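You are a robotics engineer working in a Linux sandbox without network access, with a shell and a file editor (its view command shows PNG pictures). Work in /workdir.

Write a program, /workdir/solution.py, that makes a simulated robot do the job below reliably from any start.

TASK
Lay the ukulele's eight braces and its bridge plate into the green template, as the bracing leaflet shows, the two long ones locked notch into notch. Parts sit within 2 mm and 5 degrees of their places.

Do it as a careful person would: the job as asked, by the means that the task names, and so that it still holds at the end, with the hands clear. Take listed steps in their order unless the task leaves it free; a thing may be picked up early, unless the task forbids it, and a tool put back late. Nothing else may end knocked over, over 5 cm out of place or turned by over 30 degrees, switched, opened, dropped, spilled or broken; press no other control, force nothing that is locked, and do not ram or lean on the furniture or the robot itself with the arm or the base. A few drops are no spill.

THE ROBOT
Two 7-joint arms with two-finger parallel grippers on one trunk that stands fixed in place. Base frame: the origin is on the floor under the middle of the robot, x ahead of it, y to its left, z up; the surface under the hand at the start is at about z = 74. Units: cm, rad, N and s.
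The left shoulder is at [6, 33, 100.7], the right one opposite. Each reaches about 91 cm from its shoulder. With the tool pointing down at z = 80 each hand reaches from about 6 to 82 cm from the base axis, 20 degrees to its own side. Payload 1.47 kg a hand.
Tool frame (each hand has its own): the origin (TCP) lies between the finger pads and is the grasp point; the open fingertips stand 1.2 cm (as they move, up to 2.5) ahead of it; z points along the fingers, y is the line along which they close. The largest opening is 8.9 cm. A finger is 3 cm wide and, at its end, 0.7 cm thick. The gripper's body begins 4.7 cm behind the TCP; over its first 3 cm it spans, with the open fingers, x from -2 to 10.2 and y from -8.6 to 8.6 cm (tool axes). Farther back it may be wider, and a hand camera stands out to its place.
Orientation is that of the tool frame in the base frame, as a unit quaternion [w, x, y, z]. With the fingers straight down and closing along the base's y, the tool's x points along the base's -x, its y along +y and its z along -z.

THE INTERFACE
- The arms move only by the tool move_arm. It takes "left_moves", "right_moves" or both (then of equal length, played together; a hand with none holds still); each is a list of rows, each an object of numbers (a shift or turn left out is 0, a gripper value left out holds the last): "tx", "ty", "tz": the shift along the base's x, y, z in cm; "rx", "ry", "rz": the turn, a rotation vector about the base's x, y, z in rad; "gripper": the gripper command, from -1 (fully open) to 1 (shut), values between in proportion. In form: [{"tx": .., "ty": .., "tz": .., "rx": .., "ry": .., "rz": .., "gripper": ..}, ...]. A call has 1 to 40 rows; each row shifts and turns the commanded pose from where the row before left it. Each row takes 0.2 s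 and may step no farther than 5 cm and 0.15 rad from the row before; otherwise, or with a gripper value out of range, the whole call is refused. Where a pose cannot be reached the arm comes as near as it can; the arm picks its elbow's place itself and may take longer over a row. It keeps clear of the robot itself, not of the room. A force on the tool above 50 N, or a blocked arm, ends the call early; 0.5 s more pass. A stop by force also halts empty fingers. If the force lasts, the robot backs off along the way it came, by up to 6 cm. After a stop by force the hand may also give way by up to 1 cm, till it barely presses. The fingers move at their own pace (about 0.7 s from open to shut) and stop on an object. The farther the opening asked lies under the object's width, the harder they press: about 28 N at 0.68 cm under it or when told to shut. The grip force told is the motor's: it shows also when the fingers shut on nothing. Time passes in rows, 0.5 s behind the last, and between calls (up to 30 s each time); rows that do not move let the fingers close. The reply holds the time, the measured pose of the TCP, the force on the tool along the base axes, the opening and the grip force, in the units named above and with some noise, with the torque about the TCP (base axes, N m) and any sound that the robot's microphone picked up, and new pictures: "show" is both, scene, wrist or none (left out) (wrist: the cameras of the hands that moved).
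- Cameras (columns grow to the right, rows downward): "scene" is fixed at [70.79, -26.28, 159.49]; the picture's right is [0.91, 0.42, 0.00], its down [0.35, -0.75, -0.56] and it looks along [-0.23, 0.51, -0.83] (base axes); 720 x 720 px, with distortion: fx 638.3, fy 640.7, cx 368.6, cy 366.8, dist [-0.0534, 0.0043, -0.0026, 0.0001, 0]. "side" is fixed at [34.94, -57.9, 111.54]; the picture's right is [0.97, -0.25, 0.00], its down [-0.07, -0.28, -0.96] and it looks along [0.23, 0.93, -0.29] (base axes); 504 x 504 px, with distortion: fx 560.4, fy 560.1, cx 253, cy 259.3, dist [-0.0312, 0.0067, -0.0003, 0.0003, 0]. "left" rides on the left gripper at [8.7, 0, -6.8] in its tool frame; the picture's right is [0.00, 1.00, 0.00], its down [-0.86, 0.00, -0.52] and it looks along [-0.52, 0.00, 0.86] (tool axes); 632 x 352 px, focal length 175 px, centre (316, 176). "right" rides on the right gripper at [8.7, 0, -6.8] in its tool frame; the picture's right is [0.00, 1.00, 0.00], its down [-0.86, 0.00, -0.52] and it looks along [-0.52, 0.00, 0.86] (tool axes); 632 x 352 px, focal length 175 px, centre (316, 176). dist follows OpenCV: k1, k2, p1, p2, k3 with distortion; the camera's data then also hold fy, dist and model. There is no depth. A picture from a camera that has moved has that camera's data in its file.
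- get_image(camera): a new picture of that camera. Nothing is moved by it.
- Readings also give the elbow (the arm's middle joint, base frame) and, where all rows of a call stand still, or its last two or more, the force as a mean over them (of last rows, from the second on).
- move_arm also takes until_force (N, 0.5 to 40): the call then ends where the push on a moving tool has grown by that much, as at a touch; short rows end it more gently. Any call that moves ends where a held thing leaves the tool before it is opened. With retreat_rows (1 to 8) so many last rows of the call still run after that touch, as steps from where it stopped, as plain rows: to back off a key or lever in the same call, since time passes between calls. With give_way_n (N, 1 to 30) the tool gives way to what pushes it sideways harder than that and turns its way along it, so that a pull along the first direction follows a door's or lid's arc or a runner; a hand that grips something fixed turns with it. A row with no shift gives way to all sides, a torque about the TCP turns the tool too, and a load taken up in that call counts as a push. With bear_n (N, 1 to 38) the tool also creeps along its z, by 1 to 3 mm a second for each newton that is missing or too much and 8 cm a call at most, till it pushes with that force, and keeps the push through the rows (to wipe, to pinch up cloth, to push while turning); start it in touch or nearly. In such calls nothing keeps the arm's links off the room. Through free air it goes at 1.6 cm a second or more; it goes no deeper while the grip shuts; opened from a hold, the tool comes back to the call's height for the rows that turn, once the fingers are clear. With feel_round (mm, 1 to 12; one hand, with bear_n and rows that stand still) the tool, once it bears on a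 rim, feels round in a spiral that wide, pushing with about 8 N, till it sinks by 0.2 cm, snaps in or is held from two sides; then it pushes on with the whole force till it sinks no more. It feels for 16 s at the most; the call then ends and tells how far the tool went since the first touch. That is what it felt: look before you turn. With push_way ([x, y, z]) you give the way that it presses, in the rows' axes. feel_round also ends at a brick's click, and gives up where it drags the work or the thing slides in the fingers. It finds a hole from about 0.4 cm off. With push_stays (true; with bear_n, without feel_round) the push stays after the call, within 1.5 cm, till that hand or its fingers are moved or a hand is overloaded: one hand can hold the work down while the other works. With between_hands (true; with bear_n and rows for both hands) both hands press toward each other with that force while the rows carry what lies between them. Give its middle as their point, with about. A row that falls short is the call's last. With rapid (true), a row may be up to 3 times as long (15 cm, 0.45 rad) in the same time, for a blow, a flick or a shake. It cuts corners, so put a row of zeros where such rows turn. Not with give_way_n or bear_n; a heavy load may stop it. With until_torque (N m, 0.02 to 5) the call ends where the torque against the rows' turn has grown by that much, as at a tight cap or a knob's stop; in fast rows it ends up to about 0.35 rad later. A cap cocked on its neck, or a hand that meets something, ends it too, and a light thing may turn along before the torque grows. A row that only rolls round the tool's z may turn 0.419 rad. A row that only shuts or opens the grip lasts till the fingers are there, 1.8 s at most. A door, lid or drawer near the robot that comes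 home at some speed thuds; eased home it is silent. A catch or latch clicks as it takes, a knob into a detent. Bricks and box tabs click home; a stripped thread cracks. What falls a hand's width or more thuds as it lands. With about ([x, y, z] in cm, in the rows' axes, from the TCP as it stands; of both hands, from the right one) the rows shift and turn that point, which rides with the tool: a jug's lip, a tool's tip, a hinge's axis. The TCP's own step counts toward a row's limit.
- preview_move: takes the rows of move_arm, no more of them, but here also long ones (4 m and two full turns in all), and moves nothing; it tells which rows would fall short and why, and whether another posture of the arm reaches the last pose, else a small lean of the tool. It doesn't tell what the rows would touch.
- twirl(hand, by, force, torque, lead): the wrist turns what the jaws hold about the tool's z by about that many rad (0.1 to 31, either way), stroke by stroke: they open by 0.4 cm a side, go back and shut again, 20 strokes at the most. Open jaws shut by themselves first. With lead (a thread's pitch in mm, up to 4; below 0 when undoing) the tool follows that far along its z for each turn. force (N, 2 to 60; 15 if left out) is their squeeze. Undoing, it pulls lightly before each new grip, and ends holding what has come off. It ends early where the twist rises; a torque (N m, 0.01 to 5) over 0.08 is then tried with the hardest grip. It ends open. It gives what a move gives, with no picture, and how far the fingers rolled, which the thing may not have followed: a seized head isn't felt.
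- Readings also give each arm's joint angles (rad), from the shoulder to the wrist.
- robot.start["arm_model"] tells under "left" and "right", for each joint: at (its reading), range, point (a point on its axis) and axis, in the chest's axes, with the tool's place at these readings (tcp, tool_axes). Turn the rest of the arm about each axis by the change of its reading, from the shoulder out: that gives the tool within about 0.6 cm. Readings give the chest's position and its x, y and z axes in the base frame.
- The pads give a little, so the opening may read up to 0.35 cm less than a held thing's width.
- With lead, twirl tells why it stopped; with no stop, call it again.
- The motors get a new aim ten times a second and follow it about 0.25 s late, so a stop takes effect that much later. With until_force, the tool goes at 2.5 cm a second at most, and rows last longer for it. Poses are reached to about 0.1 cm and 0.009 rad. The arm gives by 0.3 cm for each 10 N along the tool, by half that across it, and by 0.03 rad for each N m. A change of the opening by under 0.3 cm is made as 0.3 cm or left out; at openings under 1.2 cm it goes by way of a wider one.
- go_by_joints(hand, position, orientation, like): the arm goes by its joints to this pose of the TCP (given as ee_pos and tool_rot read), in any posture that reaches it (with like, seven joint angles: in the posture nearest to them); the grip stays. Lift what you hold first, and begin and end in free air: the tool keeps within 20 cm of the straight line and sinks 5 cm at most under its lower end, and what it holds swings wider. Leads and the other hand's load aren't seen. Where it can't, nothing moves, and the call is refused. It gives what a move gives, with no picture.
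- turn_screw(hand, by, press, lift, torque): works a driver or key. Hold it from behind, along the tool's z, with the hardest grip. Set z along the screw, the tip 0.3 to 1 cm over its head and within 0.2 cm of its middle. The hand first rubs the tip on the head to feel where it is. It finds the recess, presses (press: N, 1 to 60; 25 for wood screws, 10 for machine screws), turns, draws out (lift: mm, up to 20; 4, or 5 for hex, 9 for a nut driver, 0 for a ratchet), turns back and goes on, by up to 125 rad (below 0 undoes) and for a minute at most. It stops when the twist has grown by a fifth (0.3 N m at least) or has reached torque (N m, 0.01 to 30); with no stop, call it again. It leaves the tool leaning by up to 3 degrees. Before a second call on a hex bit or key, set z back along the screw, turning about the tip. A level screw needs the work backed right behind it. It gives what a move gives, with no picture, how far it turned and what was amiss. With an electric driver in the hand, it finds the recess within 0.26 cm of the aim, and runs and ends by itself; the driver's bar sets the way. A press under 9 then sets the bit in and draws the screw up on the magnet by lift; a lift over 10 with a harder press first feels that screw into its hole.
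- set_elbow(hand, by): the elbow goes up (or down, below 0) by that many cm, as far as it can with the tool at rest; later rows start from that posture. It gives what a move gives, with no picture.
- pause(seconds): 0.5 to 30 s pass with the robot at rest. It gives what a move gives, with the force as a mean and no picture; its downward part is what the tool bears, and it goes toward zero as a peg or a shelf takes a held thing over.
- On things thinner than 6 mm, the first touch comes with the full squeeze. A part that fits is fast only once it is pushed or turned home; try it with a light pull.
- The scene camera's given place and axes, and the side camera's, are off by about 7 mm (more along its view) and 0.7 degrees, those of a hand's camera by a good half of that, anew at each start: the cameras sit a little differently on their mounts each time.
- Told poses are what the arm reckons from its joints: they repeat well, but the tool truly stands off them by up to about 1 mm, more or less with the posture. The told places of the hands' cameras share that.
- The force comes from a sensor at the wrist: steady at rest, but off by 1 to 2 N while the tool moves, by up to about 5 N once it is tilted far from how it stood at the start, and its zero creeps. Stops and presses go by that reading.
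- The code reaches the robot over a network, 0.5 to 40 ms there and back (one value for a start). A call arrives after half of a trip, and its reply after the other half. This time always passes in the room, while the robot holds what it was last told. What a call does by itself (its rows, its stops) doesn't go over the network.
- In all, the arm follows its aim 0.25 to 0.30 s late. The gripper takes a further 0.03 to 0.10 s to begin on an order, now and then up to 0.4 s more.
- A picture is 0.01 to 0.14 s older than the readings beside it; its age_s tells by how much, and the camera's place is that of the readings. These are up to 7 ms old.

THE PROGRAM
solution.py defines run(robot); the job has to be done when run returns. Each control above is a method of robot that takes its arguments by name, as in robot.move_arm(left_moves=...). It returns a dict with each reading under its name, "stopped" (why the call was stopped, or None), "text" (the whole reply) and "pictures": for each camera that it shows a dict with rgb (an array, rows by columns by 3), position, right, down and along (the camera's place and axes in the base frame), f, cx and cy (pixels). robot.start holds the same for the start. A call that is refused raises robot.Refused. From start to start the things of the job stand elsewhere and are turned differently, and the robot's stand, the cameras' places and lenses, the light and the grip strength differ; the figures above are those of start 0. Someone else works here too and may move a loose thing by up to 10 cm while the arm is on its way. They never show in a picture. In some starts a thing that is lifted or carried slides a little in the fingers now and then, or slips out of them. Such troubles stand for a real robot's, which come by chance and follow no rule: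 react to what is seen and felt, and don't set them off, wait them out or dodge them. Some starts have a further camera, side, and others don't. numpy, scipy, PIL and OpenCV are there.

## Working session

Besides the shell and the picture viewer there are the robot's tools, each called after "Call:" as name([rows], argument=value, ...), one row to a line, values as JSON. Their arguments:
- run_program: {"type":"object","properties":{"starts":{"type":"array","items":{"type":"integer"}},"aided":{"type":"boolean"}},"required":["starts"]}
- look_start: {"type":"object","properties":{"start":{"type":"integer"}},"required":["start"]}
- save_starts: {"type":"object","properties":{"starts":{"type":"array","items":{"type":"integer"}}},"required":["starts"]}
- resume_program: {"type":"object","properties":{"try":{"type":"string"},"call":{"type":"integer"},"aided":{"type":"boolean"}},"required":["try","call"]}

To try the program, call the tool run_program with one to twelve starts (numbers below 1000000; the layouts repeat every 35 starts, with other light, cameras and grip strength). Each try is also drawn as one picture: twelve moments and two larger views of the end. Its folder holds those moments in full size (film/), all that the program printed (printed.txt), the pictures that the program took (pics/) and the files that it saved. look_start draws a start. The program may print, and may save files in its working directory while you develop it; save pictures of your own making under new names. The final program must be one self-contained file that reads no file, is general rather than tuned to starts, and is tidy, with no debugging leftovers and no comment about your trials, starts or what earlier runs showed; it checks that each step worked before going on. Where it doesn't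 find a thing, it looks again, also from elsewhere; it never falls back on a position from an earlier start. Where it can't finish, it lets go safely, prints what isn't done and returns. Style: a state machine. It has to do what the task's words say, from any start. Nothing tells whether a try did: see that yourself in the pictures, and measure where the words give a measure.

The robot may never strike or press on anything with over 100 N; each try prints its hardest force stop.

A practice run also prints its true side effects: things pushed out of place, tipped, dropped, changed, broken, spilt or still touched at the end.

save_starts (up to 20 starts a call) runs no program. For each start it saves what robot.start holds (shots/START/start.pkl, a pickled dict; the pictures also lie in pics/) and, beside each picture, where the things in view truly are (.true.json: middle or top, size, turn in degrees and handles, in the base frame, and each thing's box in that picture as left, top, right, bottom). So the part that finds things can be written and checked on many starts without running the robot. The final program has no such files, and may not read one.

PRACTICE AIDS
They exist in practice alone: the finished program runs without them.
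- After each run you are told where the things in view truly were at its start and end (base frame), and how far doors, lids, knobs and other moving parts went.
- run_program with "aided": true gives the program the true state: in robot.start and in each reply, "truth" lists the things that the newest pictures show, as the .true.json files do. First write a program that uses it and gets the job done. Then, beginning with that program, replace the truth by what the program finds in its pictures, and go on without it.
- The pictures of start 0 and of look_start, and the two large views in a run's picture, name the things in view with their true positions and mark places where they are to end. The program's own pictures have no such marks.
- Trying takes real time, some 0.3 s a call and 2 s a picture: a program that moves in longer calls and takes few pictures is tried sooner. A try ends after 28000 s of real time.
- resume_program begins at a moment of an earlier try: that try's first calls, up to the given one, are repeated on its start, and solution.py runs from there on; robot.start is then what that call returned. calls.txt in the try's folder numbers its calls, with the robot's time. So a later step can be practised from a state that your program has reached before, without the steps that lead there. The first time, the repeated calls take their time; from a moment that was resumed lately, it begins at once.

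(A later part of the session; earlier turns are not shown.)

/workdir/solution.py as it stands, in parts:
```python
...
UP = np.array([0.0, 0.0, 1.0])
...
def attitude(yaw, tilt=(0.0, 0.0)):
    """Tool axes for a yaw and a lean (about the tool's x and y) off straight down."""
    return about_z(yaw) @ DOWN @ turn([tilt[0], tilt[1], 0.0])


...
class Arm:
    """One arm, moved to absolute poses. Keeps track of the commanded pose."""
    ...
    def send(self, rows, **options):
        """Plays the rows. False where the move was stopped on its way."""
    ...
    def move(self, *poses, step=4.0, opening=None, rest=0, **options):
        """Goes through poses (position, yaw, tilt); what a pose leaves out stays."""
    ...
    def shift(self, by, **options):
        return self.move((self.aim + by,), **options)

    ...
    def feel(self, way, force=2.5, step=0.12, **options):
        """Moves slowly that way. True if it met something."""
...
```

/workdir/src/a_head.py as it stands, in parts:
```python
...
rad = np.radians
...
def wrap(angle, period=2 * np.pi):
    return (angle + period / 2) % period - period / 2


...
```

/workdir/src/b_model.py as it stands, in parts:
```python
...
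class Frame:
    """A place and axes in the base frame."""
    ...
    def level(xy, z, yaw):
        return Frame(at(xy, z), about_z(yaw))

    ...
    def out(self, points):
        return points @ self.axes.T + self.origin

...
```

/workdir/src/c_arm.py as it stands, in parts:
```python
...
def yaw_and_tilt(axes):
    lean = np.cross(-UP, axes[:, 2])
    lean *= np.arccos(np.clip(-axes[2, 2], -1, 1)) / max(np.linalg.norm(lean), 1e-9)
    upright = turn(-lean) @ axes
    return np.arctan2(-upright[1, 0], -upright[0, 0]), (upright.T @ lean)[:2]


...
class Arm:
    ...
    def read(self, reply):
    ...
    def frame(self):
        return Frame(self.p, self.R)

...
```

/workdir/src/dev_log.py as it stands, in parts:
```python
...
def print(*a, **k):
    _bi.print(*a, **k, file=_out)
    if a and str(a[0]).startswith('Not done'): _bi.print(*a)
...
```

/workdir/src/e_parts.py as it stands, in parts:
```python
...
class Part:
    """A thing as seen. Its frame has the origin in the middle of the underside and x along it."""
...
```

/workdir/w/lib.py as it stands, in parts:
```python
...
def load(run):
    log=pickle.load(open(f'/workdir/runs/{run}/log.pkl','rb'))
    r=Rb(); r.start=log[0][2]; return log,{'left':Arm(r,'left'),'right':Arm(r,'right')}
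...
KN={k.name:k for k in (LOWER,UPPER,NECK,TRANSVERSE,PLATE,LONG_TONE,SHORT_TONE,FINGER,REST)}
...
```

```bash
cd /workdir; cat src/b_model.py; cat src/c_arm.py
```

```text
# ---------------------------------------------------------------- the kit
# Template frame: origin where the two long slots cross, v toward the neck, heights from its top.

SLOT_DEPTH = 0.38
SLOT_PLAY = 0.05               # on each side of a part
TEMPLATE_OVER_TABLE = 2.26
BOARD_OVER_TABLE = 1.6
BOARD = (-13.9, 13.9, -20.05, 17.7, 3.0)     # u from, to; v from, to; corner radius
# The template's edge: its distance from the origin every 10 degrees, from the neck round to the tail.
TEMPLATE_EDGE = (15.9, 16.0, 16.3, 15.9, 14.4, 11.9, 9.5, 8.3, 8.0, 8.2, 9.0,
                 10.7, 13.5, 16.1, 17.7, 18.4, 18.6, 18.5, 18.3)
BAND = 0.75                    # the pale soundboard shows round the template, level with the slots' floors
NOTCH_AT = -2.0                # along a cross brace, from its middle


@dataclass(frozen=True)
class Kind:
    name: str
    length: float
    width: float
    height: float
    end_height: float
    scallop: float             # length of each carved end
    grip_height: float         # of the fingertips over the part's underside
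    short_side: float = 0.0    # of the trapezoid plate, which lies toward its +y
    notch: str = ""
    toppled: "Kind" = None     # the brace that this is, lying on its side with its top toward +y ...
    inverted: bool = False     # ... or upside down

    @property
    def standing(self):
        return self.toppled or self

    @property
    def handed(self):
        """Whether a half turn makes a difference."""
        return bool(self.notch or self.short_side or self.toppled)

    def top(self, s):
        rise = np.clip((self.length / 2 - np.abs(s)) / self.scallop, 0, 1)
        return self.end_height + (self.height - self.end_height) * rise ** 2

    def corners(self, play=0.0):
        a, b = self.length / 2 + play, self.width / 2 + play
        if self.short_side:
            return np.array([[-a - 1.4 * play, -b], [a + 1.4 * play, -b],
                             [self.short_side / 2 + 0.4 * play, b], [-self.short_side / 2 - 0.4 * play, b]])
        return np.array([[-a, -b], [a, -b], [a, b], [-a, b]])


LOWER = Kind("lower cross brace", 21.0, 0.7, 1.5, 0.35, 3.5, 0.5, notch="top")
UPPER = Kind("upper cross brace", 21.0, 0.7, 1.5, 0.35, 3.5, 0.5, notch="under")
NECK = Kind("neck brace", 10.4, 1.4, 0.8, 0.45, 3.0, 0.33)
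TRANSVERSE = Kind("transverse bar", 15.8, 0.9, 1.6, 0.4, 3.5, 0.5)
PLATE = Kind("bridge plate", 10.8, 2.4, 0.4, 0.4, 1.0, 0.0, short_side=6.0)
LONG_TONE = Kind("long tone bar", 14.0, 0.6, 1.3, 0.4, 3.2, 0.5)
SHORT_TONE = Kind("short tone bar", 10.0, 0.6, 1.2, 0.4, 3.2, 0.5)
FINGER = Kind("finger brace", 3.6, 0.6, 1.0, 0.45, 1.35, 0.42)
REST = Kind("plate rest", 5.4, 4.0, 0.8, 0.8, 1.0, 0.0)


@lru_cache(None)
def postures(kind):
    """A part standing and, if it is a brace, on its side and upside down."""
    if kind is PLATE:
        return (kind,)
    name, length, width, height = kind.name, kind.length, kind.width, kind.height
    return (kind, Kind(name, length, height, width, width, kind.scallop, 0.1, toppled=kind),
            Kind(name, length, width, height, height, kind.scallop, 0.2, toppled=kind, inverted=True))


@dataclass(frozen=True)
class Slot:
    kind: Kind
    u: float
    v: float
    angle: float
    side: int = 1              # the wall, along the part's y, that the part is laid against

    def corners(self):
        return self.kind.corners(SLOT_PLAY) @ about_z(self.angle)[:2, :2].T + [self.u, self.v]


SLOTS = (                      # in the leaflet's order
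    Slot(LOWER, 1.414, -1.414, rad(-45), side=-1),
    Slot(UPPER, -1.414, -1.414, rad(225)),
    Slot(NECK, 0.0, 13.66, 0.0),
    Slot(TRANSVERSE, 0.0, 10.96, 0.0),
    Slot(PLATE, 0.0, -5.786, 0.0),
    Slot(LONG_TONE, -0.4, -10.97, rad(-14)),
    Slot(SHORT_TONE, -0.6, -14.37, rad(-14)),
    Slot(FINGER, 7.43, -3.79, rad(225)),
    Slot(FINGER, -7.43, -3.79, rad(-45)),
)


@dataclass
class Frame:
    """A place and axes in the base frame."""
    origin: np.ndarray
    axes: np.ndarray

    @staticmethod
    def level(xy, z, yaw):
        return Frame(at(xy, z), about_z(yaw))

    @property
    def yaw(self):
        return float(np.arctan2(self.axes[1, 0], self.axes[0, 0]))

    def out(self, points):
        return points @ self.axes.T + self.origin

    def into(self, points):
        return (points - self.origin) @ self.axes

    def then(self, inner):
        return Frame(self.out(inner.origin), self.axes @ inner.axes)

    def relative(self, other):
        return Frame(self.into(other.origin), self.axes.T @ other.axes)

    def inverse(self):
        return Frame(-self.origin @ self.axes, self.axes.T)

    def nudged(self, six):
        return self.then(Frame(np.array(six[:3], float), turn(six[3:])))

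    def half_turned(self):
        return self.nudged([0, 0, 0, 0, 0, np.pi])


def rim(corners, spacing, margin=0.0):
    """Points along a polygon's sides, with the outward normals there."""
    points, normals = [], []
    for a, b in zip(corners, np.roll(corners, -1, axis=0)):
        length = np.linalg.norm(b - a)
        d = (b - a) / length
        s = np.linspace(margin, length - margin, max(3, int(length / spacing)))
        points.append(a + s[:, None] * d)
        normals.append(np.tile([d[1], -d[0]], (len(s), 1)))
    return np.vstack(points), np.vstack(normals)


def outside(corners, points):
    """Distance of points outside a convex polygon (less at its corners, below 0 within)."""
    d = np.roll(corners, -1, axis=0) - corners
    normals = np.stack([d[:, 1], -d[:, 0]], 1) / np.linalg.norm(d, axis=1)[:, None]
    return (points[..., :2] @ normals.T - np.sum(corners * normals, 1)).max(-1)


def outside_board(template, points):
    u0, u1, v0, v1, radius = BOARD
    q = template.into(points)[..., :2] - [(u0 + u1) / 2, (v0 + v1) / 2]
    q = np.abs(q) - [(u1 - u0) / 2 - radius, (v1 - v0) / 2 - radius]
    return np.linalg.norm(np.maximum(q, 0), axis=-1) + np.minimum(q.max(-1), 0) - radius


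def flat(points, z=0.0):
    return np.concatenate([points, np.broadcast_to(np.asarray(z, float), points.shape[:-1])[..., None]], -1)


# ---------------------------------------------------------------- the arms

SHOULDER = {"left": np.array([6.0, 33.0, 100.7]), "right": np.array([6.0, -33.0, 100.7])}
WRIST_MIDDLE = -np.pi          # tool yaw less the arm's heading, with the last joint at zero
WRIST_RANGE = rad(155)
CAMERA_ON_TOOL = np.array([8.7, 0.0, -6.8])
GIVE = 0.03                    # cm for each N along the tool
ARM_REACH = 64.0               # shoulder to wrist joint, not quite stretched


def heading(hand, p):
    return np.arctan2(p[1] - SHOULDER[hand][1], p[0] - SHOULDER[hand][0])


def wound(hand, p, yaw):
    """The same yaw, in the winding that the last joint allows at p."""
    middle = heading(hand, p) + WRIST_MIDDLE
    return middle + wrap(yaw - middle)


def attitude(yaw, tilt=(0.0, 0.0)):
    """Tool axes for a yaw and a lean (about the tool's x and y) off straight down."""
    return about_z(yaw) @ DOWN @ turn([tilt[0], tilt[1], 0.0])


def yaw_and_tilt(axes):
    lean = np.cross(-UP, axes[:, 2])
    lean *= np.arccos(np.clip(-axes[2, 2], -1, 1)) / max(np.linalg.norm(lean), 1e-9)
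    upright = turn(-lean) @ axes
    return np.arctan2(-upright[1, 0], -upright[0, 0]), (upright.T @ lean)[:2]


def pose_of(frame):
    return (frame.origin, *yaw_and_tilt(frame.axes))


def between(a, b, t):
    """The pose at that share of the way from a to b. The lean changes evenly in the base's axes."""
    p, yaw = (u + t * (v - u) for u, v in zip(a[:2], b[:2]))
    leans = [attitude(pose[1])[:, :2] @ pose[2] for pose in (a, b)]
    return p, yaw, (leans[0] + t * (leans[1] - leans[0])) @ attitude(yaw)[:, :2]


def in_reach(hand, p, yaw, tilt=(0.0, 0.0), slack=0.0):
    if abs(wrap(yaw - heading(hand, p) - WRIST_MIDDLE)) > WRIST_RANGE:
        return False
    if hand == "right" and heading(hand, p) > 1.05:          # under the parked left arm
        return False
    axis = attitude(yaw, tilt)[:, 2]
    flange = p - 24.7 * axis - SHOULDER[hand]
    across = flange - (flange @ axis) * axis
    wrist = flange - 7.6 * across / np.linalg.norm(across)
    span = np.linalg.norm(wrist)
    if not 28.0 < span < ARM_REACH + slack:
        return False
    rise = np.arcsin(wrist[2] / span) + np.arccos(min(1.0, (span ** 2 - 346) / (59.5 * span)))
    return np.cos(rise) > -0.2                   # the upper arm does not lean far back


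def grip_for(opening):
    return float(np.clip(1.0 - opening / 4.44, -1.0, 1.0))


def tip_ahead(opening):
    """How far the fingertips stand ahead of the TCP."""
    return float(np.interp(opening, [0, 1.1, 1.8, 2.6, 4.4, 8.9], [2.43, 2.50, 2.53, 2.51, 2.36, 1.22]))


class Slipped(Exception):
    """The held part has left the fingers."""


class Arm:
    """One arm, moved to absolute poses. Keeps track of the commanded pose."""

    def __init__(self, robot, hand):
        self.robot, self.hand = robot, hand
        self.held = None               # the part in the fingers, in the tool frame
        self.camera_error = np.zeros(6)
        self.white_balance = np.ones(3, np.float32)
        self.read(robot.start)
        self.resync()

    def read(self, reply):
        self.reply = reply
        w, x, y, z = reply[self.hand + "_tool_rot"]
        self.R = Rotation.from_quat([x, y, z, w]).as_matrix()
        self.p = np.array(reply[self.hand + "_ee_pos"], float)
        self.force = np.array(reply.get(self.hand + "_mean force", reply[self.hand + "_ft_force"]), float)
        self.opening = reply[self.hand + "_opening"]
        self.joints = np.array(reply[self.hand + "_joint angles"], float)

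    def resync(self):
        """Takes the measured pose as the commanded one."""
        yaw, self.tilt = yaw_and_tilt(self.R)
        self.aim, self.yaw = self.p.copy(), wound(self.hand, self.p, yaw)

    @property
    def frame(self):
        return Frame(self.p, self.R)

    @property
    def pose(self):
        return self.aim, self.yaw, self.tilt

    def rows(self, p, yaw, tilt, step):
        lean = np.linalg.norm(attitude(yaw, tilt)[:, 2] - attitude(self.yaw, self.tilt)[:, 2])
        swing = np.hypot(yaw - self.yaw, lean)
        n = max(1, int(np.ceil(max(np.linalg.norm(p - self.aim) / step, swing / 0.12))))
        while True:
            axes = [attitude(*between(self.pose, (p, yaw, tilt), t)[1:]) for t in np.linspace(0, 1, n + 1)]
            turns = [turn_of(b @ a.T) for a, b in zip(axes, axes[1:])]
            if np.linalg.norm(turns, axis=1).max() < 0.145:
                break
            n += 1
        keys = ("tx", "ty", "tz", "rx", "ry", "rz")
        rows = [dict(zip(keys, map(float, np.r_[(p - self.aim) / n, by]))) for by in turns]
        self.aim, self.yaw, self.tilt = p, yaw, tilt
        return rows

    def send(self, rows, **options):
        """Plays the rows. False where the move was stopped on its way."""
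        for first in range(0, len(rows), 40):
            last = first + 40 >= len(rows)
            extra = {k: v for k, v in options.items() if last or k != "show"}
            self.read(self.robot.move_arm(**{self.hand + "_moves": rows[first:first + 40]}, **extra))
            if self.held and (self.opening < 0.2 or "left the tool" in (self.reply["stopped"] or "")):
                self.resync()
                raise Slipped
            if self.reply["stopped"] or "out of reach" in self.reply["text"]:
                aim = self.pose
                self.resync()
                if "on the row's line" in self.reply["text"]:
                    way = np.array([rows[0][key] for key in ("tx", "ty", "tz")])
                    self.aim, self.yaw, self.tilt = aim[0] + way * (way @ (self.p - aim[0])) / (way @ way), *aim[1:]
                    if "bear_n" in options:
                        self.aim[2] = self.p[2]
                return False
        if "bear_n" in options:
            self.aim[2] = self.p[2] - GIVE * options["bear_n"]
        return True

    def off_aim(self):
        """How far the tool stands from its commanded pose, as the shift of a point 12 cm out."""
        angle = np.linalg.norm(turn_of(self.R.T @ attitude(self.yaw, self.tilt)))
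        return max(np.linalg.norm(self.p - self.aim), 12 * angle)

    def move(self, *poses, step=4.0, opening=None, rest=0, **options):
        """Goes through poses (position, yaw, tilt); what a pose leaves out stays."""
        rows = []
        for pose in poses:
            p, yaw, tilt = (tuple(pose) + (None, None))[:3]
            p = np.array(p, float)
            rows += self.rows(p, self.yaw if yaw is None else wound(self.hand, p, yaw),
                              self.tilt if tilt is None else np.array(tilt, float), step)
        rows += [{} for _ in range(rest)]
        if opening is not None:
            rows[0]["gripper"] = grip_for(opening)
        return self.send(rows, **options)

    def shift(self, by, **options):
        return self.move((self.aim + by,), **options)

    def set_opening(self, opening):
        rows = [{"gripper": grip_for(opening)}, {}]
        if not self.send(rows):                  # a stop halts the fingers on their way
            self.send(rows)

    def let_go(self, gap):
        width, self.held = max(self.held.kind.width, self.opening), None
        self.set_opening(width + 2 * gap)

    def back_off(self, by):
        return self.shift(-by * self.R[:, 2], step=2.5)

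    def feel(self, way, force=2.5, step=0.12, **options):
        """Moves slowly that way. True if it met something."""
        if not self.shift(way, step=step, until_force=force, **options):
            return True
        way = way / np.linalg.norm(way)
        short = (self.aim - self.p) @ way
        if short > 0.25:
            self.aim = self.aim - short * way
        return short > 0.25

    def slide(self, way, usual, **options):
        """Feels along that way for a wall. A stop well short of the usual distance is tried again."""
        start, length = self.p, np.linalg.norm(way)
        if not self.feel(way, step=0.08, **options):
            return False
        gone = (self.p - start) @ way / length
        return gone > 0.7 * usual or self.feel(way * (1 - gone / length), step=0.08, **options)

    def askew(self):
        return abs(self.joints[2]) > 0.25

    def set_posture(self, p, yaw, tilt=(0.0, 0.0)):
        """Goes to a pose by the joints, with the elbow upright and the wrist unwound."""
        side = 1.0 if self.hand == "right" else -1.0
        twist = wrap(yaw - heading(self.hand, p) - WRIST_MIDDLE)
        like = [side * heading(self.hand, p), 0.1, 0.0, 1.9, 0.0, 1.1, -side * twist]
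        x, y, z, w = Rotation.from_matrix(attitude(yaw, tilt)).as_quat()
        try:
            self.read(self.robot.go_by_joints(hand=self.hand, position=[float(v) for v in p],
                                              orientation=[float(v) for v in (w, x, y, z)],
                                              like=[float(v) for v in like]))
        except self.robot.Refused:
            return
        self.aim, self.yaw, self.tilt = np.array(p, float), wound(self.hand, p, yaw), np.array(tilt, float)
        if self.off_aim() > 0.3:
            self.resync()
```

```bash
cd /workdir; for d in runs/0{2[0-9],3[0-9]}_*; do if [ -f $d/dev.txt ] && grep -q DRAG $d/dev.txt; then s=${d##*start}; echo "== ${d#runs/} layout $((s%35))"; grep -A1 DRAG $d/dev.txt | grep -v '^--' | sed -e 's/down \[[^]]*\]//' | cut -c1-150 | grep -E "DRAG|^off" | sed -e 's/SEEN.*//' -e 's/^> [0-9]* drag//' -e 's/[Nn][0-9.-]* //g' | tr '\n' ' ' | cut -c1-600; echo; fi; done
```

```text
== 020_start2 layout 2
 finger bra  DRAG [-3.  -2.7  0. ] [-3.1 -2.7 -0.4] [-0.17  0.03 -0.27] off [0. 0.] 0.0   finger bra  DRAG [-0.4 -2.   0. ] [-0.4 -1.9 -0.2] [-0.23 -0.12 -0.38] off [0. 0.] 0.0   finger bra  DRAG [-0.6 -1.9  0. ] [-0.6 -1.9 -0.3] [-0.14  0.11 -0.42] off [0. 0.] 0.0   finger bra  DRAG [-2.5 -1.6  0. ] [-2.3 -1.6 -0. ] [1.63 1.45 5.37] off [0.1 0. ] 1.0  HELD finger b 0.1 0.0 0.0 yaw-0 tilt 179 

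== 020_start27 layout 27
 finger bra  DRAG [-2.7  5.4  0. ] [-1.   1.8 -0.5] [-0.02 -0.21 -0.04] off [0.2 0.1] 0.05   finger bra  DRAG [-2.8  5.3  0. ] [-0.9  1.8 -0.4] [ 0.16 -0.18 -0.12] off [-0.1  0.2] 0.04   finger bra  DRAG [-2.7  5.4  0. ] [-1.   1.8 -0.5] [-0.04 -0.22  0.01] off [0.3 0. ] 0.05   finger bra  DRAG [-2.5  5.4  0. ] [-0.8  1.9 -0.4] [-0.09 -0.17  0.12] off [-0.2 -0.1] 0.04   finger bra  DRAG [-2.5  5.4  0. ] [-0.8  1.8 -0.2] [-1.4  -0.37  2.01] off [-0.  -0.1] 0.02   finger bra  DRAG [-5.6 -5.7  0. ] [-1.4 -1.5 -0.2] [-1.58 -0.16  2.12] off [0. 0.] 0.0   finger bra  DRAG [-5.7 -5.6  0. ] [-1.4 -1.4

== 020_start30 layout 30
 long tone   DRAG [ 0.1 -6.   0. ] [ 0.1 -5.8 -0. ] [0.55 2.52 6.2 ] off [ 0.1 -0.1] 0.99  

== 020_start32 layout 32
 neck brace  DRAG [-3.  -0.1  0. ] [-2.8 -0.1 -0. ] [ 3.22 -0.48  6.24] off [-0.  -0.2] 1.0  

== 020_start6 layout 6
 short tone  DRAG [ -5.3 -10.8   0. ] [ -5.2 -10.5   0. ] [1.46 2.71 7.38] off [-0.1 -0.1] 1.0  

== 020_start8 layout 8
 neck brace  DRAG [1.3 1.5 0. ] [1.4 1.5 0. ] [-1.32 -1.27  4.03] off [0.2 0.3] 1.0   finger bra  DRAG [-7.6 -2.6  0. ] [-1.9 -0.7 -0.5] [-0.34  0.16  0.29] off [-0.5 -0.7] 0.35   finger bra  DRAG [ 2.3 -2.   0. ] [ 2.3 -1.9 -0.4] [-0.42 -0.18  0.91] off [0. 0.] 0.0   finger bra  DRAG [-1.8 -2.4  0. ] [-0.   0.  -0.2] [ 0.14 -1.29  1.22] off [ 0.1 -0.1] 0.86   finger bra  DRAG [-1.5 -2.6  0. ] [-1.2 -2.4 -0. ] [1.34 3.49 5.04] off [0. 0.] 0.0   finger bra  DRAG [-1.5 -2.6  0. ] [-1.4 -2.5 -0. ] [1.42 3.79 5.34] off [0. 0.] 0.0   finger bra  DRAG [-1.5 -2.6  0. ] [-1.4 -2.4 -0. ] [1.48 3.46 5.2

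== 021_start13 layout 13
 neck brace  DRAG [-0.3  1.   0. ] [ 0.   0.7 -0.1] [ 0.73 -3.49  8.39] off [ 0.1 -0.1] 1.0   bridge pla  DRAG [-0.5 -0.9  0. ] [-0.2 -0.5 -0. ] [1.81 3.86 8.18] 

== 021_start8 layout 8
 neck brace  DRAG [1.3 1.5 0. ] [ 1.4  1.4 -0. ] [-2.64 -2.73  9.23] off [-0.  0.] 1.0  

== 022_start11 layout 11
 neck brace  DRAG [-2.2 -3.3  0. ] [-0.6 -1.  -0.6] [0.9 0.6 2.6] off [-0.1  0.8] 0.23  

== 023_start20 layout 20
 neck brace  DRAG [-1.2  1.6  0. ] [-0.8  1.4 -0. ] [ 2.03 -2.35  8.13] off [0.2 0. ] 1.0  

== 025_start23 layout 23
 lower cros  DRAG [-7.5 -2.8  0. ] [-7.  -2.8 -0.1] [3.15 0.11 6.55] off [-0.6 -0.8] 0.91  

== 025_start5 layout 5
 neck brace  DRAG [-1.5  1.3  0. ] [-1.1  1.1 -0. ] [ 1.98 -2.24  7.29] off [ 0.1 -0. ] 1.0  

== 026_start18 layout 18
 bridge pla  DRAG [-2.   0.1  0. ] [-1.6  0.  -0. ] [3.03 0.53 7.16] off [-0.   0.3] 0.96  

== 026_start19 layout 19
 neck brace  DRAG [-1.5 -3.7  0. ] [-0.7 -1.8 -0.7] [0.53 1.44 2.14] off [ 0.  -0.3] 0.08  

== 026_start20 layout 20
 neck brace  DRAG [-1.2  1.6  0. ] [-0.9  1.5 -0. ] [ 1.77 -2.18  7.4 ] off [-0. -0.] 1.0  

== 026_start21 layout 21
 neck brace  DRAG [-3.7  1.6  0. ] [-3.3  1.5 -0. ] [ 2.81 -1.78  7.03] off [ 0.1 -0. ] 1.0  

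== 027_start38 layout 3
 neck brace  DRAG [-1.9 -3.5  0. ] [-1.8 -3.2 -0.1] [1.01 2.56 7.31] off [-0.3  0.1] 0.97  

== 027_start41 layout 6
 short tone  DRAG [ -5.4 -10.7   0. ] [-0.8 -1.6 -0.9] [-1.57 -0.56 -0.25] off [ 0.8 -0.5] 0.5   short tone  DRAG [-13.9  -1.5   0. ] [-5.  -0.6 -0. ] [ 1.29 -0.2   6.35] off [-0.1  0.4] 0.87  

== 027_start43 layout 8
 neck brace  DRAG [1.3 1.5 0. ] [ 1.4  1.3 -0.1] [-1.69 -2.78  8.04] off [-0.  -0.1] 1.0  

== 027_start45 layout 10
 finger bra  DRAG [-5.4 -2.7  0. ] [-1.5 -0.9 -0.4] [ 1.91 -0.4   3.75] off [-0.7 -0.7] 0.33  

== 027_start46 layout 11
 neck brace  DRAG [-2.2 -3.3  0. ] [-1.9 -3.2 -0.1] [1.4  2.32 8.63] off [ 0.2 -0.1] 0.97  

== 028_start46 layout 11
 neck brace  DRAG [-2.2 -3.3  0. ] [-2.  -2.9 -0.1] [1.16 2.25 7.9 ] off [-0.3  0.2] 0.96  

== 028_start48 layout 13
 neck brace  DRAG [0.4 0.9 0. ] [ 0.5  0.7 -0.1] [-1.61 -3.37  9.41] off [ 0.  -0.1] 1.0  

== 028_start54 layout 19
 neck brace  DRAG [-2.1 -3.4  0. ] [-2.  -3.2 -0.1] [2.12 2.45 7.82] off [-0. -0.] 1.0  

== 029_start56 layout 21
 neck brace  DRAG [-2.9  2.8  0. ] [-2.5  2.7 -0. ] [ 2.65 -2.43  8.37] off [ 0.1 -0. ] 1.0  

== 029_start58 layout 23
 lower cros  DRAG [-2.  -2.3  0. ] [-1.6 -2.1 -0. ] [2.31 2.48 7.62] off [-0.1 -0.1] 0.87   lower cros  DRAG [-7.6 -2.6  0. ] [-1.  -0.4  0. ] [0.1 0.7 0.8] off [-0.1 -0.1] 0.88   lower cros  DRAG [-5.7 -1.9  0. ] [-0.5 -0.2 -0. ] [-0.2  0.6  1. ] off [-0. -0.] 0.87   lower cros  DRAG [-3.5 -1.9  0. ] [-0.2 -0.1 -0. ] [-0.3  0.5  0.5] off [-0.1 -0.1] 0.96  

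== 030_start46 layout 11
 neck brace  DRAG [-2.2 -3.3  0. ] [-2.1 -3.2 -0.1] [1.69 2.03 8.02] off [ 0.3 -0.1] 0.99  

== 032_start65 layout 30
 long tone   DRAG [-0. -6.  0.] [ 0.3 -5.7 -0. ] [0.22 3.21 7.5 ] off [0.2 0.2] 1.0   long tone   DRAG [-0.7 -1.9  0. ] [-0.2 -0.9 -0.1] [ 0.1 -0.7 -0.8] 

== 032_start67 layout 32
 neck brace  DRAG [-2.6  1.4  0. ] [-2.4  1.2 -0. ] [ 2.03 -1.07  6.02] off [-0.   0.1] 1.0  

== 032_start73 layout 3
 neck brace  DRAG [-1.9 -3.5  0. ] [-1.7 -3.4 -0.1] [1.13 2.82 7.13] off [0.3 0. ] 1.0  

== 033_start76 layout 6
 neck brace  DRAG [-5.1  3.1  0. ] [-4.8  3.1 -0.2] [ 2.11 -0.9   6.02] off [-0.1  0.4] 0.39   short tone  DRAG [ -5.3 -10.8   0. ] [-0.9 -1.8 -0.9] [-0.81  0.22  0.4 ] off [0. 0.] 0.0   short tone  DRAG [-9.9  1.5  0. ] [-3.8  0.3 -0.1] [ 1.8  -0.37  6.89] off [-0.5  0.1] 0.9   short tone  DRAG [-12.   -0.4   0. ] [-3.7 -0.  -0.1] [ 2.2  -0.04  7.42] off [-0.6  0.1] 0.91  

== 033_start78 layout 8
 neck brace  DRAG [1.3 1.5 0. ] [ 1.5  1.3 -0. ] [-2.85 -2.22  8.8 ] off [0.1 0. ] 1.0  

== 033_start80 layout 10
 neck brace  DRAG [ 2.2 -2.1  0. ] [ 1.9 -1.9 -0.4] [-1.1 -0.5  2.3] off [-0.   1.1] 0.13  

== 033_start81 layout 11
 neck brace  DRAG [-2.2 -3.3  0. ] [-2.  -3.2 -0.1] [1.34 2.9  7.91] off [ 0.4 -0.1] 0.96  

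== 033_start83 layout 13
 transverse  DRAG [1.1 1.7 0. ] [ 1.2  1.4 -0. ] [-1.99 -3.51  9.42] off [-0.1  0.1] 0.91   finger bra  DRAG [-9.   4.4  0. ] [-3.6  1.8 -0.6] [ 0.04  0.57 -0.24] 

== 035_start100 layout 30
 long tone   DRAG [-0. -6.  0.] [ 0.4 -5.6 -0.1] [-0.17  2.91  8.24] off [-0.6 -0. ] 0.22   long tone   DRAG [-0.1 -3.   0. ] [ 0.3 -2.7 -0. ] [-0.72  3.23  8.17] off [ 0.6 -0.1] 0.47   long tone   DRAG [-0.2 -6.   0. ] [ 0.2 -0.9  0. ] [-0.2 -0.5  0.3]  long tone   DRAG [-0.2 -6.   0. ] [-0.  -5.7 -0. ] [-0.25  2.83  7.27] off [-0.  -0.2] 1.0  

== 035_start135 layout 30
 long tone   DRAG [ 0.1 -6.   0. ] [ 0.3 -5.8 -0. ] [-0.02  3.45  7.27] off [ 0.  -0.1] 0.95  

== 035_start170 layout 30
 long tone   DRAG [ 0. -6.  0.] [ 0.2 -5.8 -0. ] [-0.28  3.03  8.22] off [0.5 0. ] 1.0   long tone   DRAG [-0.3 -0.9  0. ] [ 0.  -0.6 -0.1] [1.38 3.85 7.69] off [-0.2  0.3] 1.0   long tone   DRAG [-0.3 -0.9  0. ] [-0.1 -0.6 -0. ] [0.56 4.17 7.93] off [-0.1  0.1] 1.0  

== 035_start205 layout 30
 long tone   DRAG [ 0. -6.  0.] [ 0.3 -5.6 -0. ] [-0.15  3.46  8.69] off [ 0.1 -0.1] 1.0   long tone   DRAG [-0.7 -1.9  0. ] [-0.2 -1.3 -0. ] [ 0.  -0.6  0.6] 
```

```bash
cd /workdir; cat > w/t20.py <<'E'
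exec(open('/workdir/w/lib.py').read())
import re
for d in sorted(glob.glob('/workdir/runs/0[23][0-9]_*')):
    if int(d.split('/')[-1][:3])<25 or not os.path.exists(d+'/dev.txt') or 'DRAG' not in open(d+'/dev.txt').read(): continue
    log=pickle.load(open(d+'/log.pkl','rb')); S=pickle.load(open(d+'/snap.pkl','rb'))
    i=1
    while i<len(log):
        if log[i][3]=='drag' and log[i-1][3]!='drag':
            j=i
            while j<len(log) and log[j][3]=='drag': j+=1
            name=S[i-1]['part'][0]; k=KN[name]; fr=Frame(*S[i-1]['part'][1])
            h='right' if 'right_moves' in log[i][1] else 'left'
            def tr(r):
                for q in r:
                    T=[t for t in log[q][2].get('truth',[]) if t['name']==k.name]
                    if T and log[q][2].get('pictures'): return min(T,key=lambda t:np.linalg.norm(t['centre']-fr.origin))
            a,b=tr(range(i-1,0,-1)),tr(range(j,len(log)))
            sl=[q for q in range(i,j) if abs(sum(r.get('tz',0) for r in log[q][1][h+'_moves']))<1e-6]
            if a and b and sl:
                o0,o1=log[sl[0]-1][2],log[sl[-1]][2]
                w,x,y,z=o0[h+'_tool_rot']; R=Rotation.from_quat([x,y,z,w]).as_matrix(); p=np.array(o0[h+'_ee_pos'])
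                c=np.array(a['centre']); yaw=fr.yaw+wrap(rad(a['yaw'])-fr.yaw,np.pi)
                P=Part(k,Frame.level(c,c[2]-k.height/2,yaw)); 
                top=P.frame.out(np.array([[s,t,k.top(s)] for s in np.arange(-k.length/2,k.length/2,.1) for t in np.linspace(-k.width/2,k.width/2,13)]))
                q=(top-p)@R; m=(abs(q[:,0])<1.5)&(abs(q[:,1])<.7)
                con=q[m][q[m][:,2]<q[m][:,2].min()+.01].mean(0) if m.any() else None
                dh=np.array(o1[h+'_ee_pos'])-p; dp=np.array(b['centre'])-c; F=np.array(o1.get(h+'_mean force',o1[h+'_ft_force']))
                print(d.split('/')[-1],name[:9],'tilt',np.degrees(yaw_and_tilt(R)[1]).round(0),'rel yaw %4.0f'%np.degrees(wrap(yaw_and_tilt(R)[0]-yaw)),'con',None if con is None else con.round(2),'hand',(dh@P.frame.axes)[:2].round(1),'part',(dp@P.frame.axes)[:2].round(1),'mu %.2f'%(np.hypot(*F[:2])/max(F[2],.1)),'N%.0f'%F[2],'tilt',b['tilt'])
            i=j
        else: i+=1
E
python3 w/t20.py
```

```text
025_start23 lower cro tilt [-10.  -0.] rel yaw -180 con [ 0.12 -0.39  2.41] hand [7.  2.9] part [6.1 2. ] mu 0.48 N7 tilt 90
025_start5 neck brac tilt [-0.  0.] rel yaw    0 con [ 0.05 -0.01  2.43] hand [ 1.2 -1.1] part [ 1.3 -1.1] mu 0.41 N7 tilt 0
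026_start18 bridge pl tilt [-0.  0.] rel yaw  -90 con [-0.01 -0.01  2.5 ] hand [ 1.6 -0.2] part [ 1.8 -0.3] mu 0.43 N7 tilt 0
026_start19 neck brac tilt [-21.  -0.] rel yaw  180 con [ 0.19 -0.17  2.39] hand [0.5 1.9] part [-0.1  0.1] mu 0.72 N2 tilt 90
026_start20 neck brac tilt [ -0. -10.] rel yaw  180 con [ 1.5  -0.15  2.46] hand [ 1.3 -1.3] part [ 1.2 -1.3] mu 0.38 N7 tilt 0
026_start21 neck brac tilt [0. 0.] rel yaw   -0 con [-0.23  0.15  2.4 ] hand [ 3.5 -1.3] part [ 3.5 -1.3] mu 0.47 N7 tilt 0
027_start38 neck brac tilt [30.  0.] rel yaw    0 con [0.02 0.63 2.23] hand [1.9 3.2] part [1.5 3.3] mu 0.38 N7 tilt 0
027_start41 short ton tilt [-40.  40.] rel yaw  179 con [-1.45 -0.7   2.27] hand [-1.6  0.7] part [-0.6 -0.4] mu 16.67 N-0 tilt 90
027_start41 short ton tilt [40.  0.] rel yaw   29 con [0.12 0.69 2.29] hand [-0.9  5. ] part [-0.9  5.2] mu 0.21 N6 tilt 90
027_start43 neck brac tilt [-0.  0.] rel yaw   -0 con [-0.51 -0.03  2.42] hand [-1.3 -1.3] part [-1.4 -1.3] mu 0.40 N8 tilt 0
027_start45 finger br tilt [ -0. -10.] rel yaw -180 con [0.71 0.15 2.43] hand [1.8 0.7] part [-0.2  0. ] mu 0.52 N4 tilt 0
027_start46 neck brac tilt [30.  0.] rel yaw -179 con [-0.01  0.65  2.23] hand [-2.3 -3. ] part [-2.1 -3.1] mu 0.31 N9 tilt 0
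028_start46 neck brac tilt [30.  0.] rel yaw    1 con [-0.04  0.63  2.24] hand [2.3 2.8] part [2.  2.9] mu 0.32 N8 tilt 0
028_start48 neck brac tilt [-0.  0.] rel yaw   -0 con [-0.78 -0.02  2.41] hand [-0.5 -0.7] part [-0.6 -0.8] mu 0.40 N9 tilt 0
028_start54 neck brac tilt [-21.  -0.] rel yaw  179 con [ 0.97 -0.67  2.48] hand [1.4 3.5] part [1.1 3.6] mu 0.41 N8 tilt 0
029_start56 neck brac tilt [0. 0.] rel yaw    0 con [-0.25  0.1   2.44] hand [ 2.8 -2.5] part [ 2.8 -2.5] mu 0.43 N8 tilt 0
029_start58 lower cro tilt [30. -0.] rel yaw  180 con [0.02 0.64 2.37] hand [-1.7 -2.1] part [-1.8 -2.2] mu 0.44 N8 tilt 90
029_start58 lower cro tilt [-20.  -0.] rel yaw    0 con [-0.01 -0.59  2.42] hand [-1.1 -0.5] part [-1.1 -0.4] mu 0.88 N1 tilt 90
029_start58 lower cro tilt [-10.  -0.] rel yaw    1 con [-0.   -0.61  2.47] hand [-0.6 -0.3] part [-0.5 -0.3] mu 0.63 N1 tilt 90
029_start58 lower cro tilt [-10.  -0.] rel yaw    1 con [ 0.02 -0.63  2.45] hand [-0.2 -0.2] part [-0.3 -0.2] mu 1.17 N0 tilt 90
030_start46 neck brac tilt [30.  0.] rel yaw -179 con [0.   0.66 2.22] hand [-2.4 -2.9] part [-2.1 -3. ] mu 0.33 N8 tilt 0
032_start65 long tone tilt [-11.  -0.] rel yaw  180 con [ 0.79 -0.68  2.56] hand [-5.7 -0.1] part [-5.4 -0.2] mu 0.43 N8 tilt 0
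032_start65 long tone tilt [11.  9.] rel yaw  -31 con [-1.13  0.67  2.52] hand [-0.9  0.4] part [-1.   0.5] mu 7.07 N-1 tilt 0
032_start67 neck brac tilt [0. 0.] rel yaw   -0 con [-0.56 -0.02  2.45] hand [1.4 2.4] part [1.4 2.5] mu 0.38 N6 tilt 0
032_start73 neck brac tilt [30.  0.] rel yaw -179 con [-0.8   0.69  2.16] hand [-1.9 -3.4] part [-1.5 -3.4] mu 0.43 N7 tilt 0
033_start76 neck brac tilt [ -0. -10.] rel yaw  180 con [ 1.49 -0.02  2.44] hand [ 5.4 -2.1] part [ 4.  -1.7] mu 0.38 N6 tilt 0
033_start76 short ton tilt [-40.  40.] rel yaw  179 con [-1.47 -0.69  2.1 ] hand [-1.8  0.8] part [-0.7 -2. ] mu 2.10 N0 tilt 90
033_start76 short ton tilt [-40.  40.] rel yaw -180 con [-1.48 -0.64  2.24] hand [-0.1  3.8] part [-0.1  3.8] mu 0.27 N7 tilt 90
033_start76 short ton tilt [41. -0.] rel yaw   -0 con [0.29 0.69 2.22] hand [-0.6  3.7] part [-0.6  3.7] mu 0.30 N7 tilt 90
033_start78 neck brac tilt [0. 0.] rel yaw   -0 con [-0.02 -0.04  2.4 ] hand [-1.3 -1.3] part [-1.4 -1.3] mu 0.41 N9 tilt 0
033_start80 neck brac tilt [  0. -10.] rel yaw  180 con [ 1.47 -0.13  2.45] hand [ 1.6 -2.1] part [ 0.4 -0.8] mu 0.53 N2 tilt 90
033_start81 neck brac tilt [30.  0.] rel yaw -179 con [-0.03  0.62  2.25] hand [-2.5 -3. ] part [-2.  -3.1] mu 0.40 N8 tilt 0
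033_start83 transvers tilt [0. 0.] rel yaw  180 con [0.03 0.14 2.44] hand [1.1 1.4] part [1.  1.6] mu 0.43 N9 tilt 90
033_start83 finger br tilt [-0.  0.] rel yaw   59 con [ 0.95 -0.11  2.44] hand [-2.6  3.1] part [-0.8  1.4] mu 5.71 N-0 tilt 180
035_start100 long tone tilt [-11.  -0.] rel yaw  179 con [ 0.45 -0.63  2.34] hand [-5.6 -0.2] part [-1.4 -0.7] mu 0.35 N8 tilt 0
035_start100 long tone tilt [-10.  -0.] rel yaw  180 con [ 0.16 -0.23  2.36] hand [-2.6 -0.2] part [-0.7 -0.5] mu 0.41 N8 tilt 0
035_start100 long tone tilt [11.  0.] rel yaw   -0 con [-0.1   0.    2.46] hand [-0.9 -0. ] part [-0.7 -0.3] mu 1.80 N0 tilt 0
035_start100 long tone tilt [10.  0.] rel yaw   -1 con [-0.46 -0.08  2.45] hand [-5.6  0.1] part [-5.5 -0.1] mu 0.39 N7 tilt 0
035_start135 long tone tilt [-10.   0.] rel yaw -180 con [-0.27 -0.65  2.52] hand [-5.8 -0.2] part [-5.8 -0.4] mu 0.47 N7 tilt 0
035_start170 long tone tilt [-11.  -0.] rel yaw -180 con [-0.01 -0.64  2.47] hand [-5.8 -0.1] part [-5.4 -0.2] mu 0.37 N8 tilt 0
035_start170 long tone tilt [11. 10.] rel yaw  -30 con [-1.32  0.69  2.4 ] hand [-0.6  0.2] part [-0.8  0.3] mu 0.53 N8 tilt 0
035_start170 long tone tilt [11. 10.] rel yaw  -30 con [-1.31  0.69  2.4 ] hand [-0.6  0.3] part [-0.7  0.1] mu 0.53 N8 tilt 0
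035_start205 long tone tilt [-10.   0.] rel yaw -180 con [-0.21 -0.6   2.43] hand [-5.6 -0.2] part [-5.5 -0.4] mu 0.40 N9 tilt 0
035_start205 long tone tilt [11. 10.] rel yaw  -29 con [-1.13  0.68  2.39] hand [-1.3  0.5] part [-1.2  0.5] mu 1.00 N1 tilt 0
```

```bash
cd /workdir; ls src; ls w | tr '\n' ' '; cat src/x_*.py | head -60; sed -n 155,172p runs/035_start100/calls.txt; grep -n "_RESUME" -r w/*.py | head
```

```text
a_head.py
b_model.py
c_arm.py
d_view.py
dev_log.py
e_parts.py
f_room.py
g_plan.py
h_job.py
x_drag.py
x_drop.py
x_drop2.py
x_ins.py
x_inv.py
x_lock.py
x_probe.py
x_survey.py
a.png a.py after.txt al.py b.png ba.pkl ba.py before.txt c.png c2.py calls.py cam.py d1.py final1.py fits.pkl h1.py he.py lay.py layouts.pkl lib.py m0.png m1.png m1.py m2.png m2.py m3.png mont.py p1.py p2.py p3.py pics.py pl.py pl2.py pl3.py pl4.py q1.py q2.py q3.py q4.py q5.py q6.py q7.py q8.py q9.py s.txt s1.py show.py slips.py sum.py t1.py t10.py t11.py t12.py t13.py t14.py t15.py t2.py t20.py t3.py t4.py t5.py t6.py t7.py t8.py t9.py tr.py xbase.py _ns = Job.next_slot
def _exp(self):
    Job.next_slot = _ns
    arm = self.use('left'); arm.set_opening(0.0)
    def true(name, near):
        arm.send([{}], show='wrist')
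        T = [t for t in arm.reply['truth'] if t['name'] == name]
        return min(T, key=lambda t: np.linalg.norm(np.array(t['centre'][:2]) - near[:2]))
    for kind, near, L in ((LONG_TONE, np.array([38.6, 8.3]), ((0, 5, 6, 0, 1, .4), (0, 5, 6, 4, 1, .4), (0, 10, 6, 4, 1, .3), (0, 10, 6, 4, 3, .3), (0, 15, 6, 4, 1, .3), (0, 10, 6, 4, 1, .8), (0, 10, 6, 4, 1, .15), (90, 5, 1.5, 0, 1, .4))),
                          (FINGER, np.array([53., 1.1]), ((0, 10, 4, 4, 2, .3), (0, 10, 4, 4, 2, .3), (90, 5, 1.5, 0, 1, .4)))):
        self.travel((at(near, 84), np.pi, (0., 0.)))
        sgn = 1
        for ang, N, D, pre, n, step in L:
            t = true(kind.name, near); c = np.array(t['centre']); y = rad(t['yaw']); y = y if np.sin(y) > 0 else y + np.pi
            if t['tilt'] > 20: break
            yaw, tilt = y, (0., 0.); R = attitude(yaw, tilt)
            p = at(c, self.room.table + kind.height) - R[:, 2] * tip_ahead(0.)
            self.travel((p + 1.5 * UP, yaw, tilt)); arm.move((p + 0.8 * UP,)); arm.feel(-1.5 * UP); z0 = arm.p[2]
            sgn = -sgn; d = flat(sgn * D * unit(y + rad(ang)))
            for _ in range(n): arm.move(*[(arm.aim,)] * pre, (arm.aim + d / n,), step=step, **bearing(N))
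            F = arm.force.copy(); z1 = arm.p[2]
            arm.shift(4 * UP); near = c + d; t2 = true(kind.name, near); e = (np.array(t2['centre']) - c)
            print(kind.name[:4], ang, N, D, pre, n, step, 'moved %.1f' % (e @ d / D), 'dyaw', t2['yaw'] - t['yaw'], 'tilt', t2['tilt'], 'z %.2f %.2f' % (z0 - p[2], z1 - p[2]), 'mu %.2f' % (np.linalg.norm(F[:2]) / F[2]))
            near = np.array(t2['centre'])
    keep = [SLOTS[5], SLOTS[7], SLOTS[8]]
    def ns(self):
        self.part, self.room.shunned = None, ()
        if self.doubtful:
            self.slot = self.doubtful.pop(0); return self.press
        self.slot = next((slot for slot in keep if slot not in self.laid), None)
        return self.find_part if self.slot else None
    Job.next_slot = ns
    return self.next_slot
Job.next_slot = _exp
# experiment: let parts go over the template at chosen places
import random as _rnd
_done = set()
_al = Job.align
def _align(self):
    r = _al(self)
    if self.slot in _done or r == self.set_aside: return r
    if not _done: _rnd.seed(int(self.template.origin[0] * 1e4))
    _done.add(self.slot)
    if _rnd.random() > _SHARE: return r
    mode = _rnd.choice(['low', 'high', 'off', 'off'])
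    arm = self.arm
    if mode == 'off':
        d = np.array([_rnd.uniform(-7, 3), _rnd.uniform(-6, 6), 0]); arm.move((arm.aim + d, arm.yaw + _rnd.uniform(-.6, .6)))
    else:
        d = self.seat.axes @ np.array([-0.6, -0.2, -1.7]) if mode == 'low' else np.zeros(3); arm.shift(d)
    held, arm.held = arm.held, None
    arm.set_opening(held.kind.width + 1.0); arm.held = held
    print('\nINJECT', mode, d.round(1), [(t['centre'], t['yaw'], t['tilt']) for t in arm.reply.get('truth', []) if t['name'] == held.kind.name])
    raise Slipped
Job.align = _align
_SHARE = 0.5
# experiment: let parts go somewhere on their way
import random as _rnd
_done = set()
_send = Arm.send
155 301.0 s move_arm
156 303.3 s move_arm
157 304.3 s move_arm
158 313.2 s move_arm
159 315.0 s move_arm
160 316.3 s move_arm
161 318.6 s move_arm
162 320.6 s move_arm
163 322.1 s move_arm
164 323.4 s move_arm
165 326.0 s move_arm
166 328.5 s move_arm
167 331.1 s move_arm
168 332.8 s move_arm
169 347.3 s move_arm
170 350.6 s move_arm
171 356.2 s move_arm
172 357.2 s move_arm
```

```bash
cd /workdir; cat > w/mk.py <<'E'
import pickle,sys
log=pickle.load(open(f'/workdir/runs/{sys.argv[1]}/log.pkl','rb'))
calls=[log[i][1] for i in range(int(sys.argv[2]),int(sys.argv[3])+1)]
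open('/workdir/solution.py','w').write(f'''
def run(robot):
    for k in {calls!r}:
        k=dict(k); k["show"]="both"
        o=robot.move_arm(**k)
        print(o["left_ee_pos"],o["left_ft_force"],o["left_ft_torque"],[(t["centre"],t["yaw"],t["tilt"]) for t in o["truth"] if t["name"]=="long tone bar"])
''')
E
python3 w/mk.py 035_start100 159 168
```

```text
(no output)
```

Call:
resume_program(try="035_start100", call=158, aided=true)

```text
start 100: the program ran to its end; ended at 334 s after 10 calls; force stops 0; side effects: none; picture: runs/036_start100/film.png
truly, at the start (base frame, cm): lower cross brace middle [60.8, 64.7, 74.7], turned -10.0 degrees; upper cross brace middle [73.1, 60.4, 74.7], turned 0.0 degrees; transverse bar middle [55.8, 57.5, 74.8], turned -2.0 degrees; neck brace middle [67.6, 50.5, 74.4], turned -14.0 degrees; long tone bar middle [76.9, 18.3, 74.6], turned -90.0 degrees; short tone bar middle [58.4, 4.6, 74.6], turned -61.0 degrees; finger brace middle [51.2, 2.9, 74.5], turned 18.0 degrees; finger brace middle [62.8, -8.2, 74.5], turned 16.0 degrees; bridge plate middle [73.5, 1.5, 75.0], turned -29.0 degrees; white plug middle [52.0, -13.4, 74.5], turned 90.0 degrees; white plug middle [52.0, -17.6, 74.5], turned 90.0 degrees; white lead middle [62.0, -15.4, 74.2]; yellow plug middle [48.9, -26.9, 74.5], turned 0.0 degrees; plate rest middle [73.5, 1.5, 74.4], turned -119.0 degrees; yellow plug middle [53.1, -26.9, 74.5], turned 0.0 degrees
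truly, at the end (base frame, cm): lower cross brace middle [63.4, 29.2, 76.6], turned -45.0 degrees; upper cross brace middle [60.5, 29.2, 76.6], turned -135.0 degrees; transverse bar middle [62.0, 41.7, 76.6], turned 0.0 degrees; neck brace middle [62.0, 44.4, 76.2], turned 0.0 degrees; long tone bar middle [77.5, 15.9, 74.6], turned -90.0 degrees; short tone bar middle [58.4, 4.6, 74.6], turned -61.0 degrees; finger brace middle [51.2, 2.9, 74.5], turned 18.0 degrees; finger brace middle [62.8, -8.2, 74.5], turned 16.0 degrees; bridge plate middle [61.9, 24.9, 76.1], turned -90.0 degrees; plate rest middle [73.5, 1.5, 74.4], turned -119.0 degrees; bracing leaflet middle [88.4, 29.5, 87.3], turned -90.0 degrees; yellow lead middle [51.1, -36.0, 74.2]; yellow plug middle [48.9, -26.9, 74.5], turned 0.0 degrees; yellow plug middle [53.1, -26.9, 74.5], turned 0.0 degrees; white lead middle [62.0, -15.4, 74.2]; white plug middle [52.0, -17.6, 74.5], turned 90.0 degrees
[76.28, 18.2, 80.23] [-0.1, 0.1, -0.2] [-0.01, -0.03, -0.01] [([76.9, 18.3, 74.6], -90.0, 0)]
[76.49, 18.22, 78.56] [-0.6, -0.1, -0.1] [0.02, -0.1, 0.0] [([76.9, 18.3, 74.6], -90.0, 0)]
[76.6, 18.18, 77.81] [-0.4, 0.4, 0.6] [-0.03, -0.05, -0.01] [([76.9, 18.3, 74.7], -90.0, 3)]
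[76.68, 18.18, 77.77] [-1.0, 0.1, 4.7] [0.01, -0.03, 0.01] [([77.0, 18.3, 74.6], -90.0, 0)]
[76.69, 18.18, 77.76] [-3.6, 0.7, 8.5] [0.02, 0.05, 0.0] [([77.0, 18.3, 74.6], -90.0, 0)]
[76.71, 18.18, 77.76] [-4.3, 0.8, 9.6] [0.02, 0.04, 0.0] [([77.0, 18.3, 74.6], -90.0, 0)]
[76.86, 16.51, 77.68] [-1.0, 3.5, 8.2] [0.03, -0.08, 0.01] [([77.3, 16.8, 74.6], -90.0, 0)]
[76.9, 14.5, 77.68] [-0.5, 2.4, 8.6] [0.09, -0.08, 0.03] [([77.5, 16.1, 74.6], -90.0, 1)]
[76.85, 12.48, 77.65] [-0.2, 3.2, 7.7] [0.05, -0.07, 0.0] [([77.5, 15.9, 74.6], -90.0, 1)]
[76.3, 12.55, 82.13] [-0.5, 0.1, -0.1] [-0.01, -0.08, -0.01] [([77.5, 15.9, 74.6], -90.0, 0)]
```

```bash
cd /workdir; cat > w/xp.py <<'E'
# usage: xp.py body-file : library + experiment
import sys,glob
lib=''.join(open(f).read() for f in sorted(glob.glob('/workdir/src/[a-k]_*.py')) if not f.endswith('dev_log.py'))
open('/workdir/solution.py','w').write(lib+'\n'+open(sys.argv[1]).read())
E
cat > w/e1.py <<'E'
def run(robot):
    arm=Arm(robot,'left')
    def true():
        arm.send([{}],show='both'); t=[t for t in arm.reply['truth'] if t['name']=='long tone bar'][0]; return t
    tilt=(rad(-10),0.); yaw=arm.yaw; R=attitude(yaw,tilt); sg=-1
    for N,step,D in ((10,.5,4),(10,.5,4),(5,.25,4),(5,.25,4),(5,.5,4),(5,.5,4),(10,.25,4),(10,.25,4)):
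        t=true(); c=np.array(t['centre']); p=np.array([c[0]-0.3,c[1],77.75])
        arm.move((p+3*UP,yaw,tilt),(p+.8*UP,)); arm.feel(-1.4*UP)
        for _ in range(3):
            if arm.force[2] < N - 1.5: arm.shift(-0.045 * (N - arm.force[2]) * UP, step=0.1, rest=2)
        s=arm.p; F0=arm.force
        arm.shift(np.array([0,sg*D,0.]),step=step,rest=2,until_force=10); F=arm.force; d=arm.p-s
        arm.shift(4*UP); t2=true()
        print(N,step,'at',c,s,'hand',d.round(2),'part',(t2['centre']-c).round(1),t2['yaw'],F0,F); sg=-sg
E
python3 w/xp.py w/e1.py
```

```text
(no output)
```

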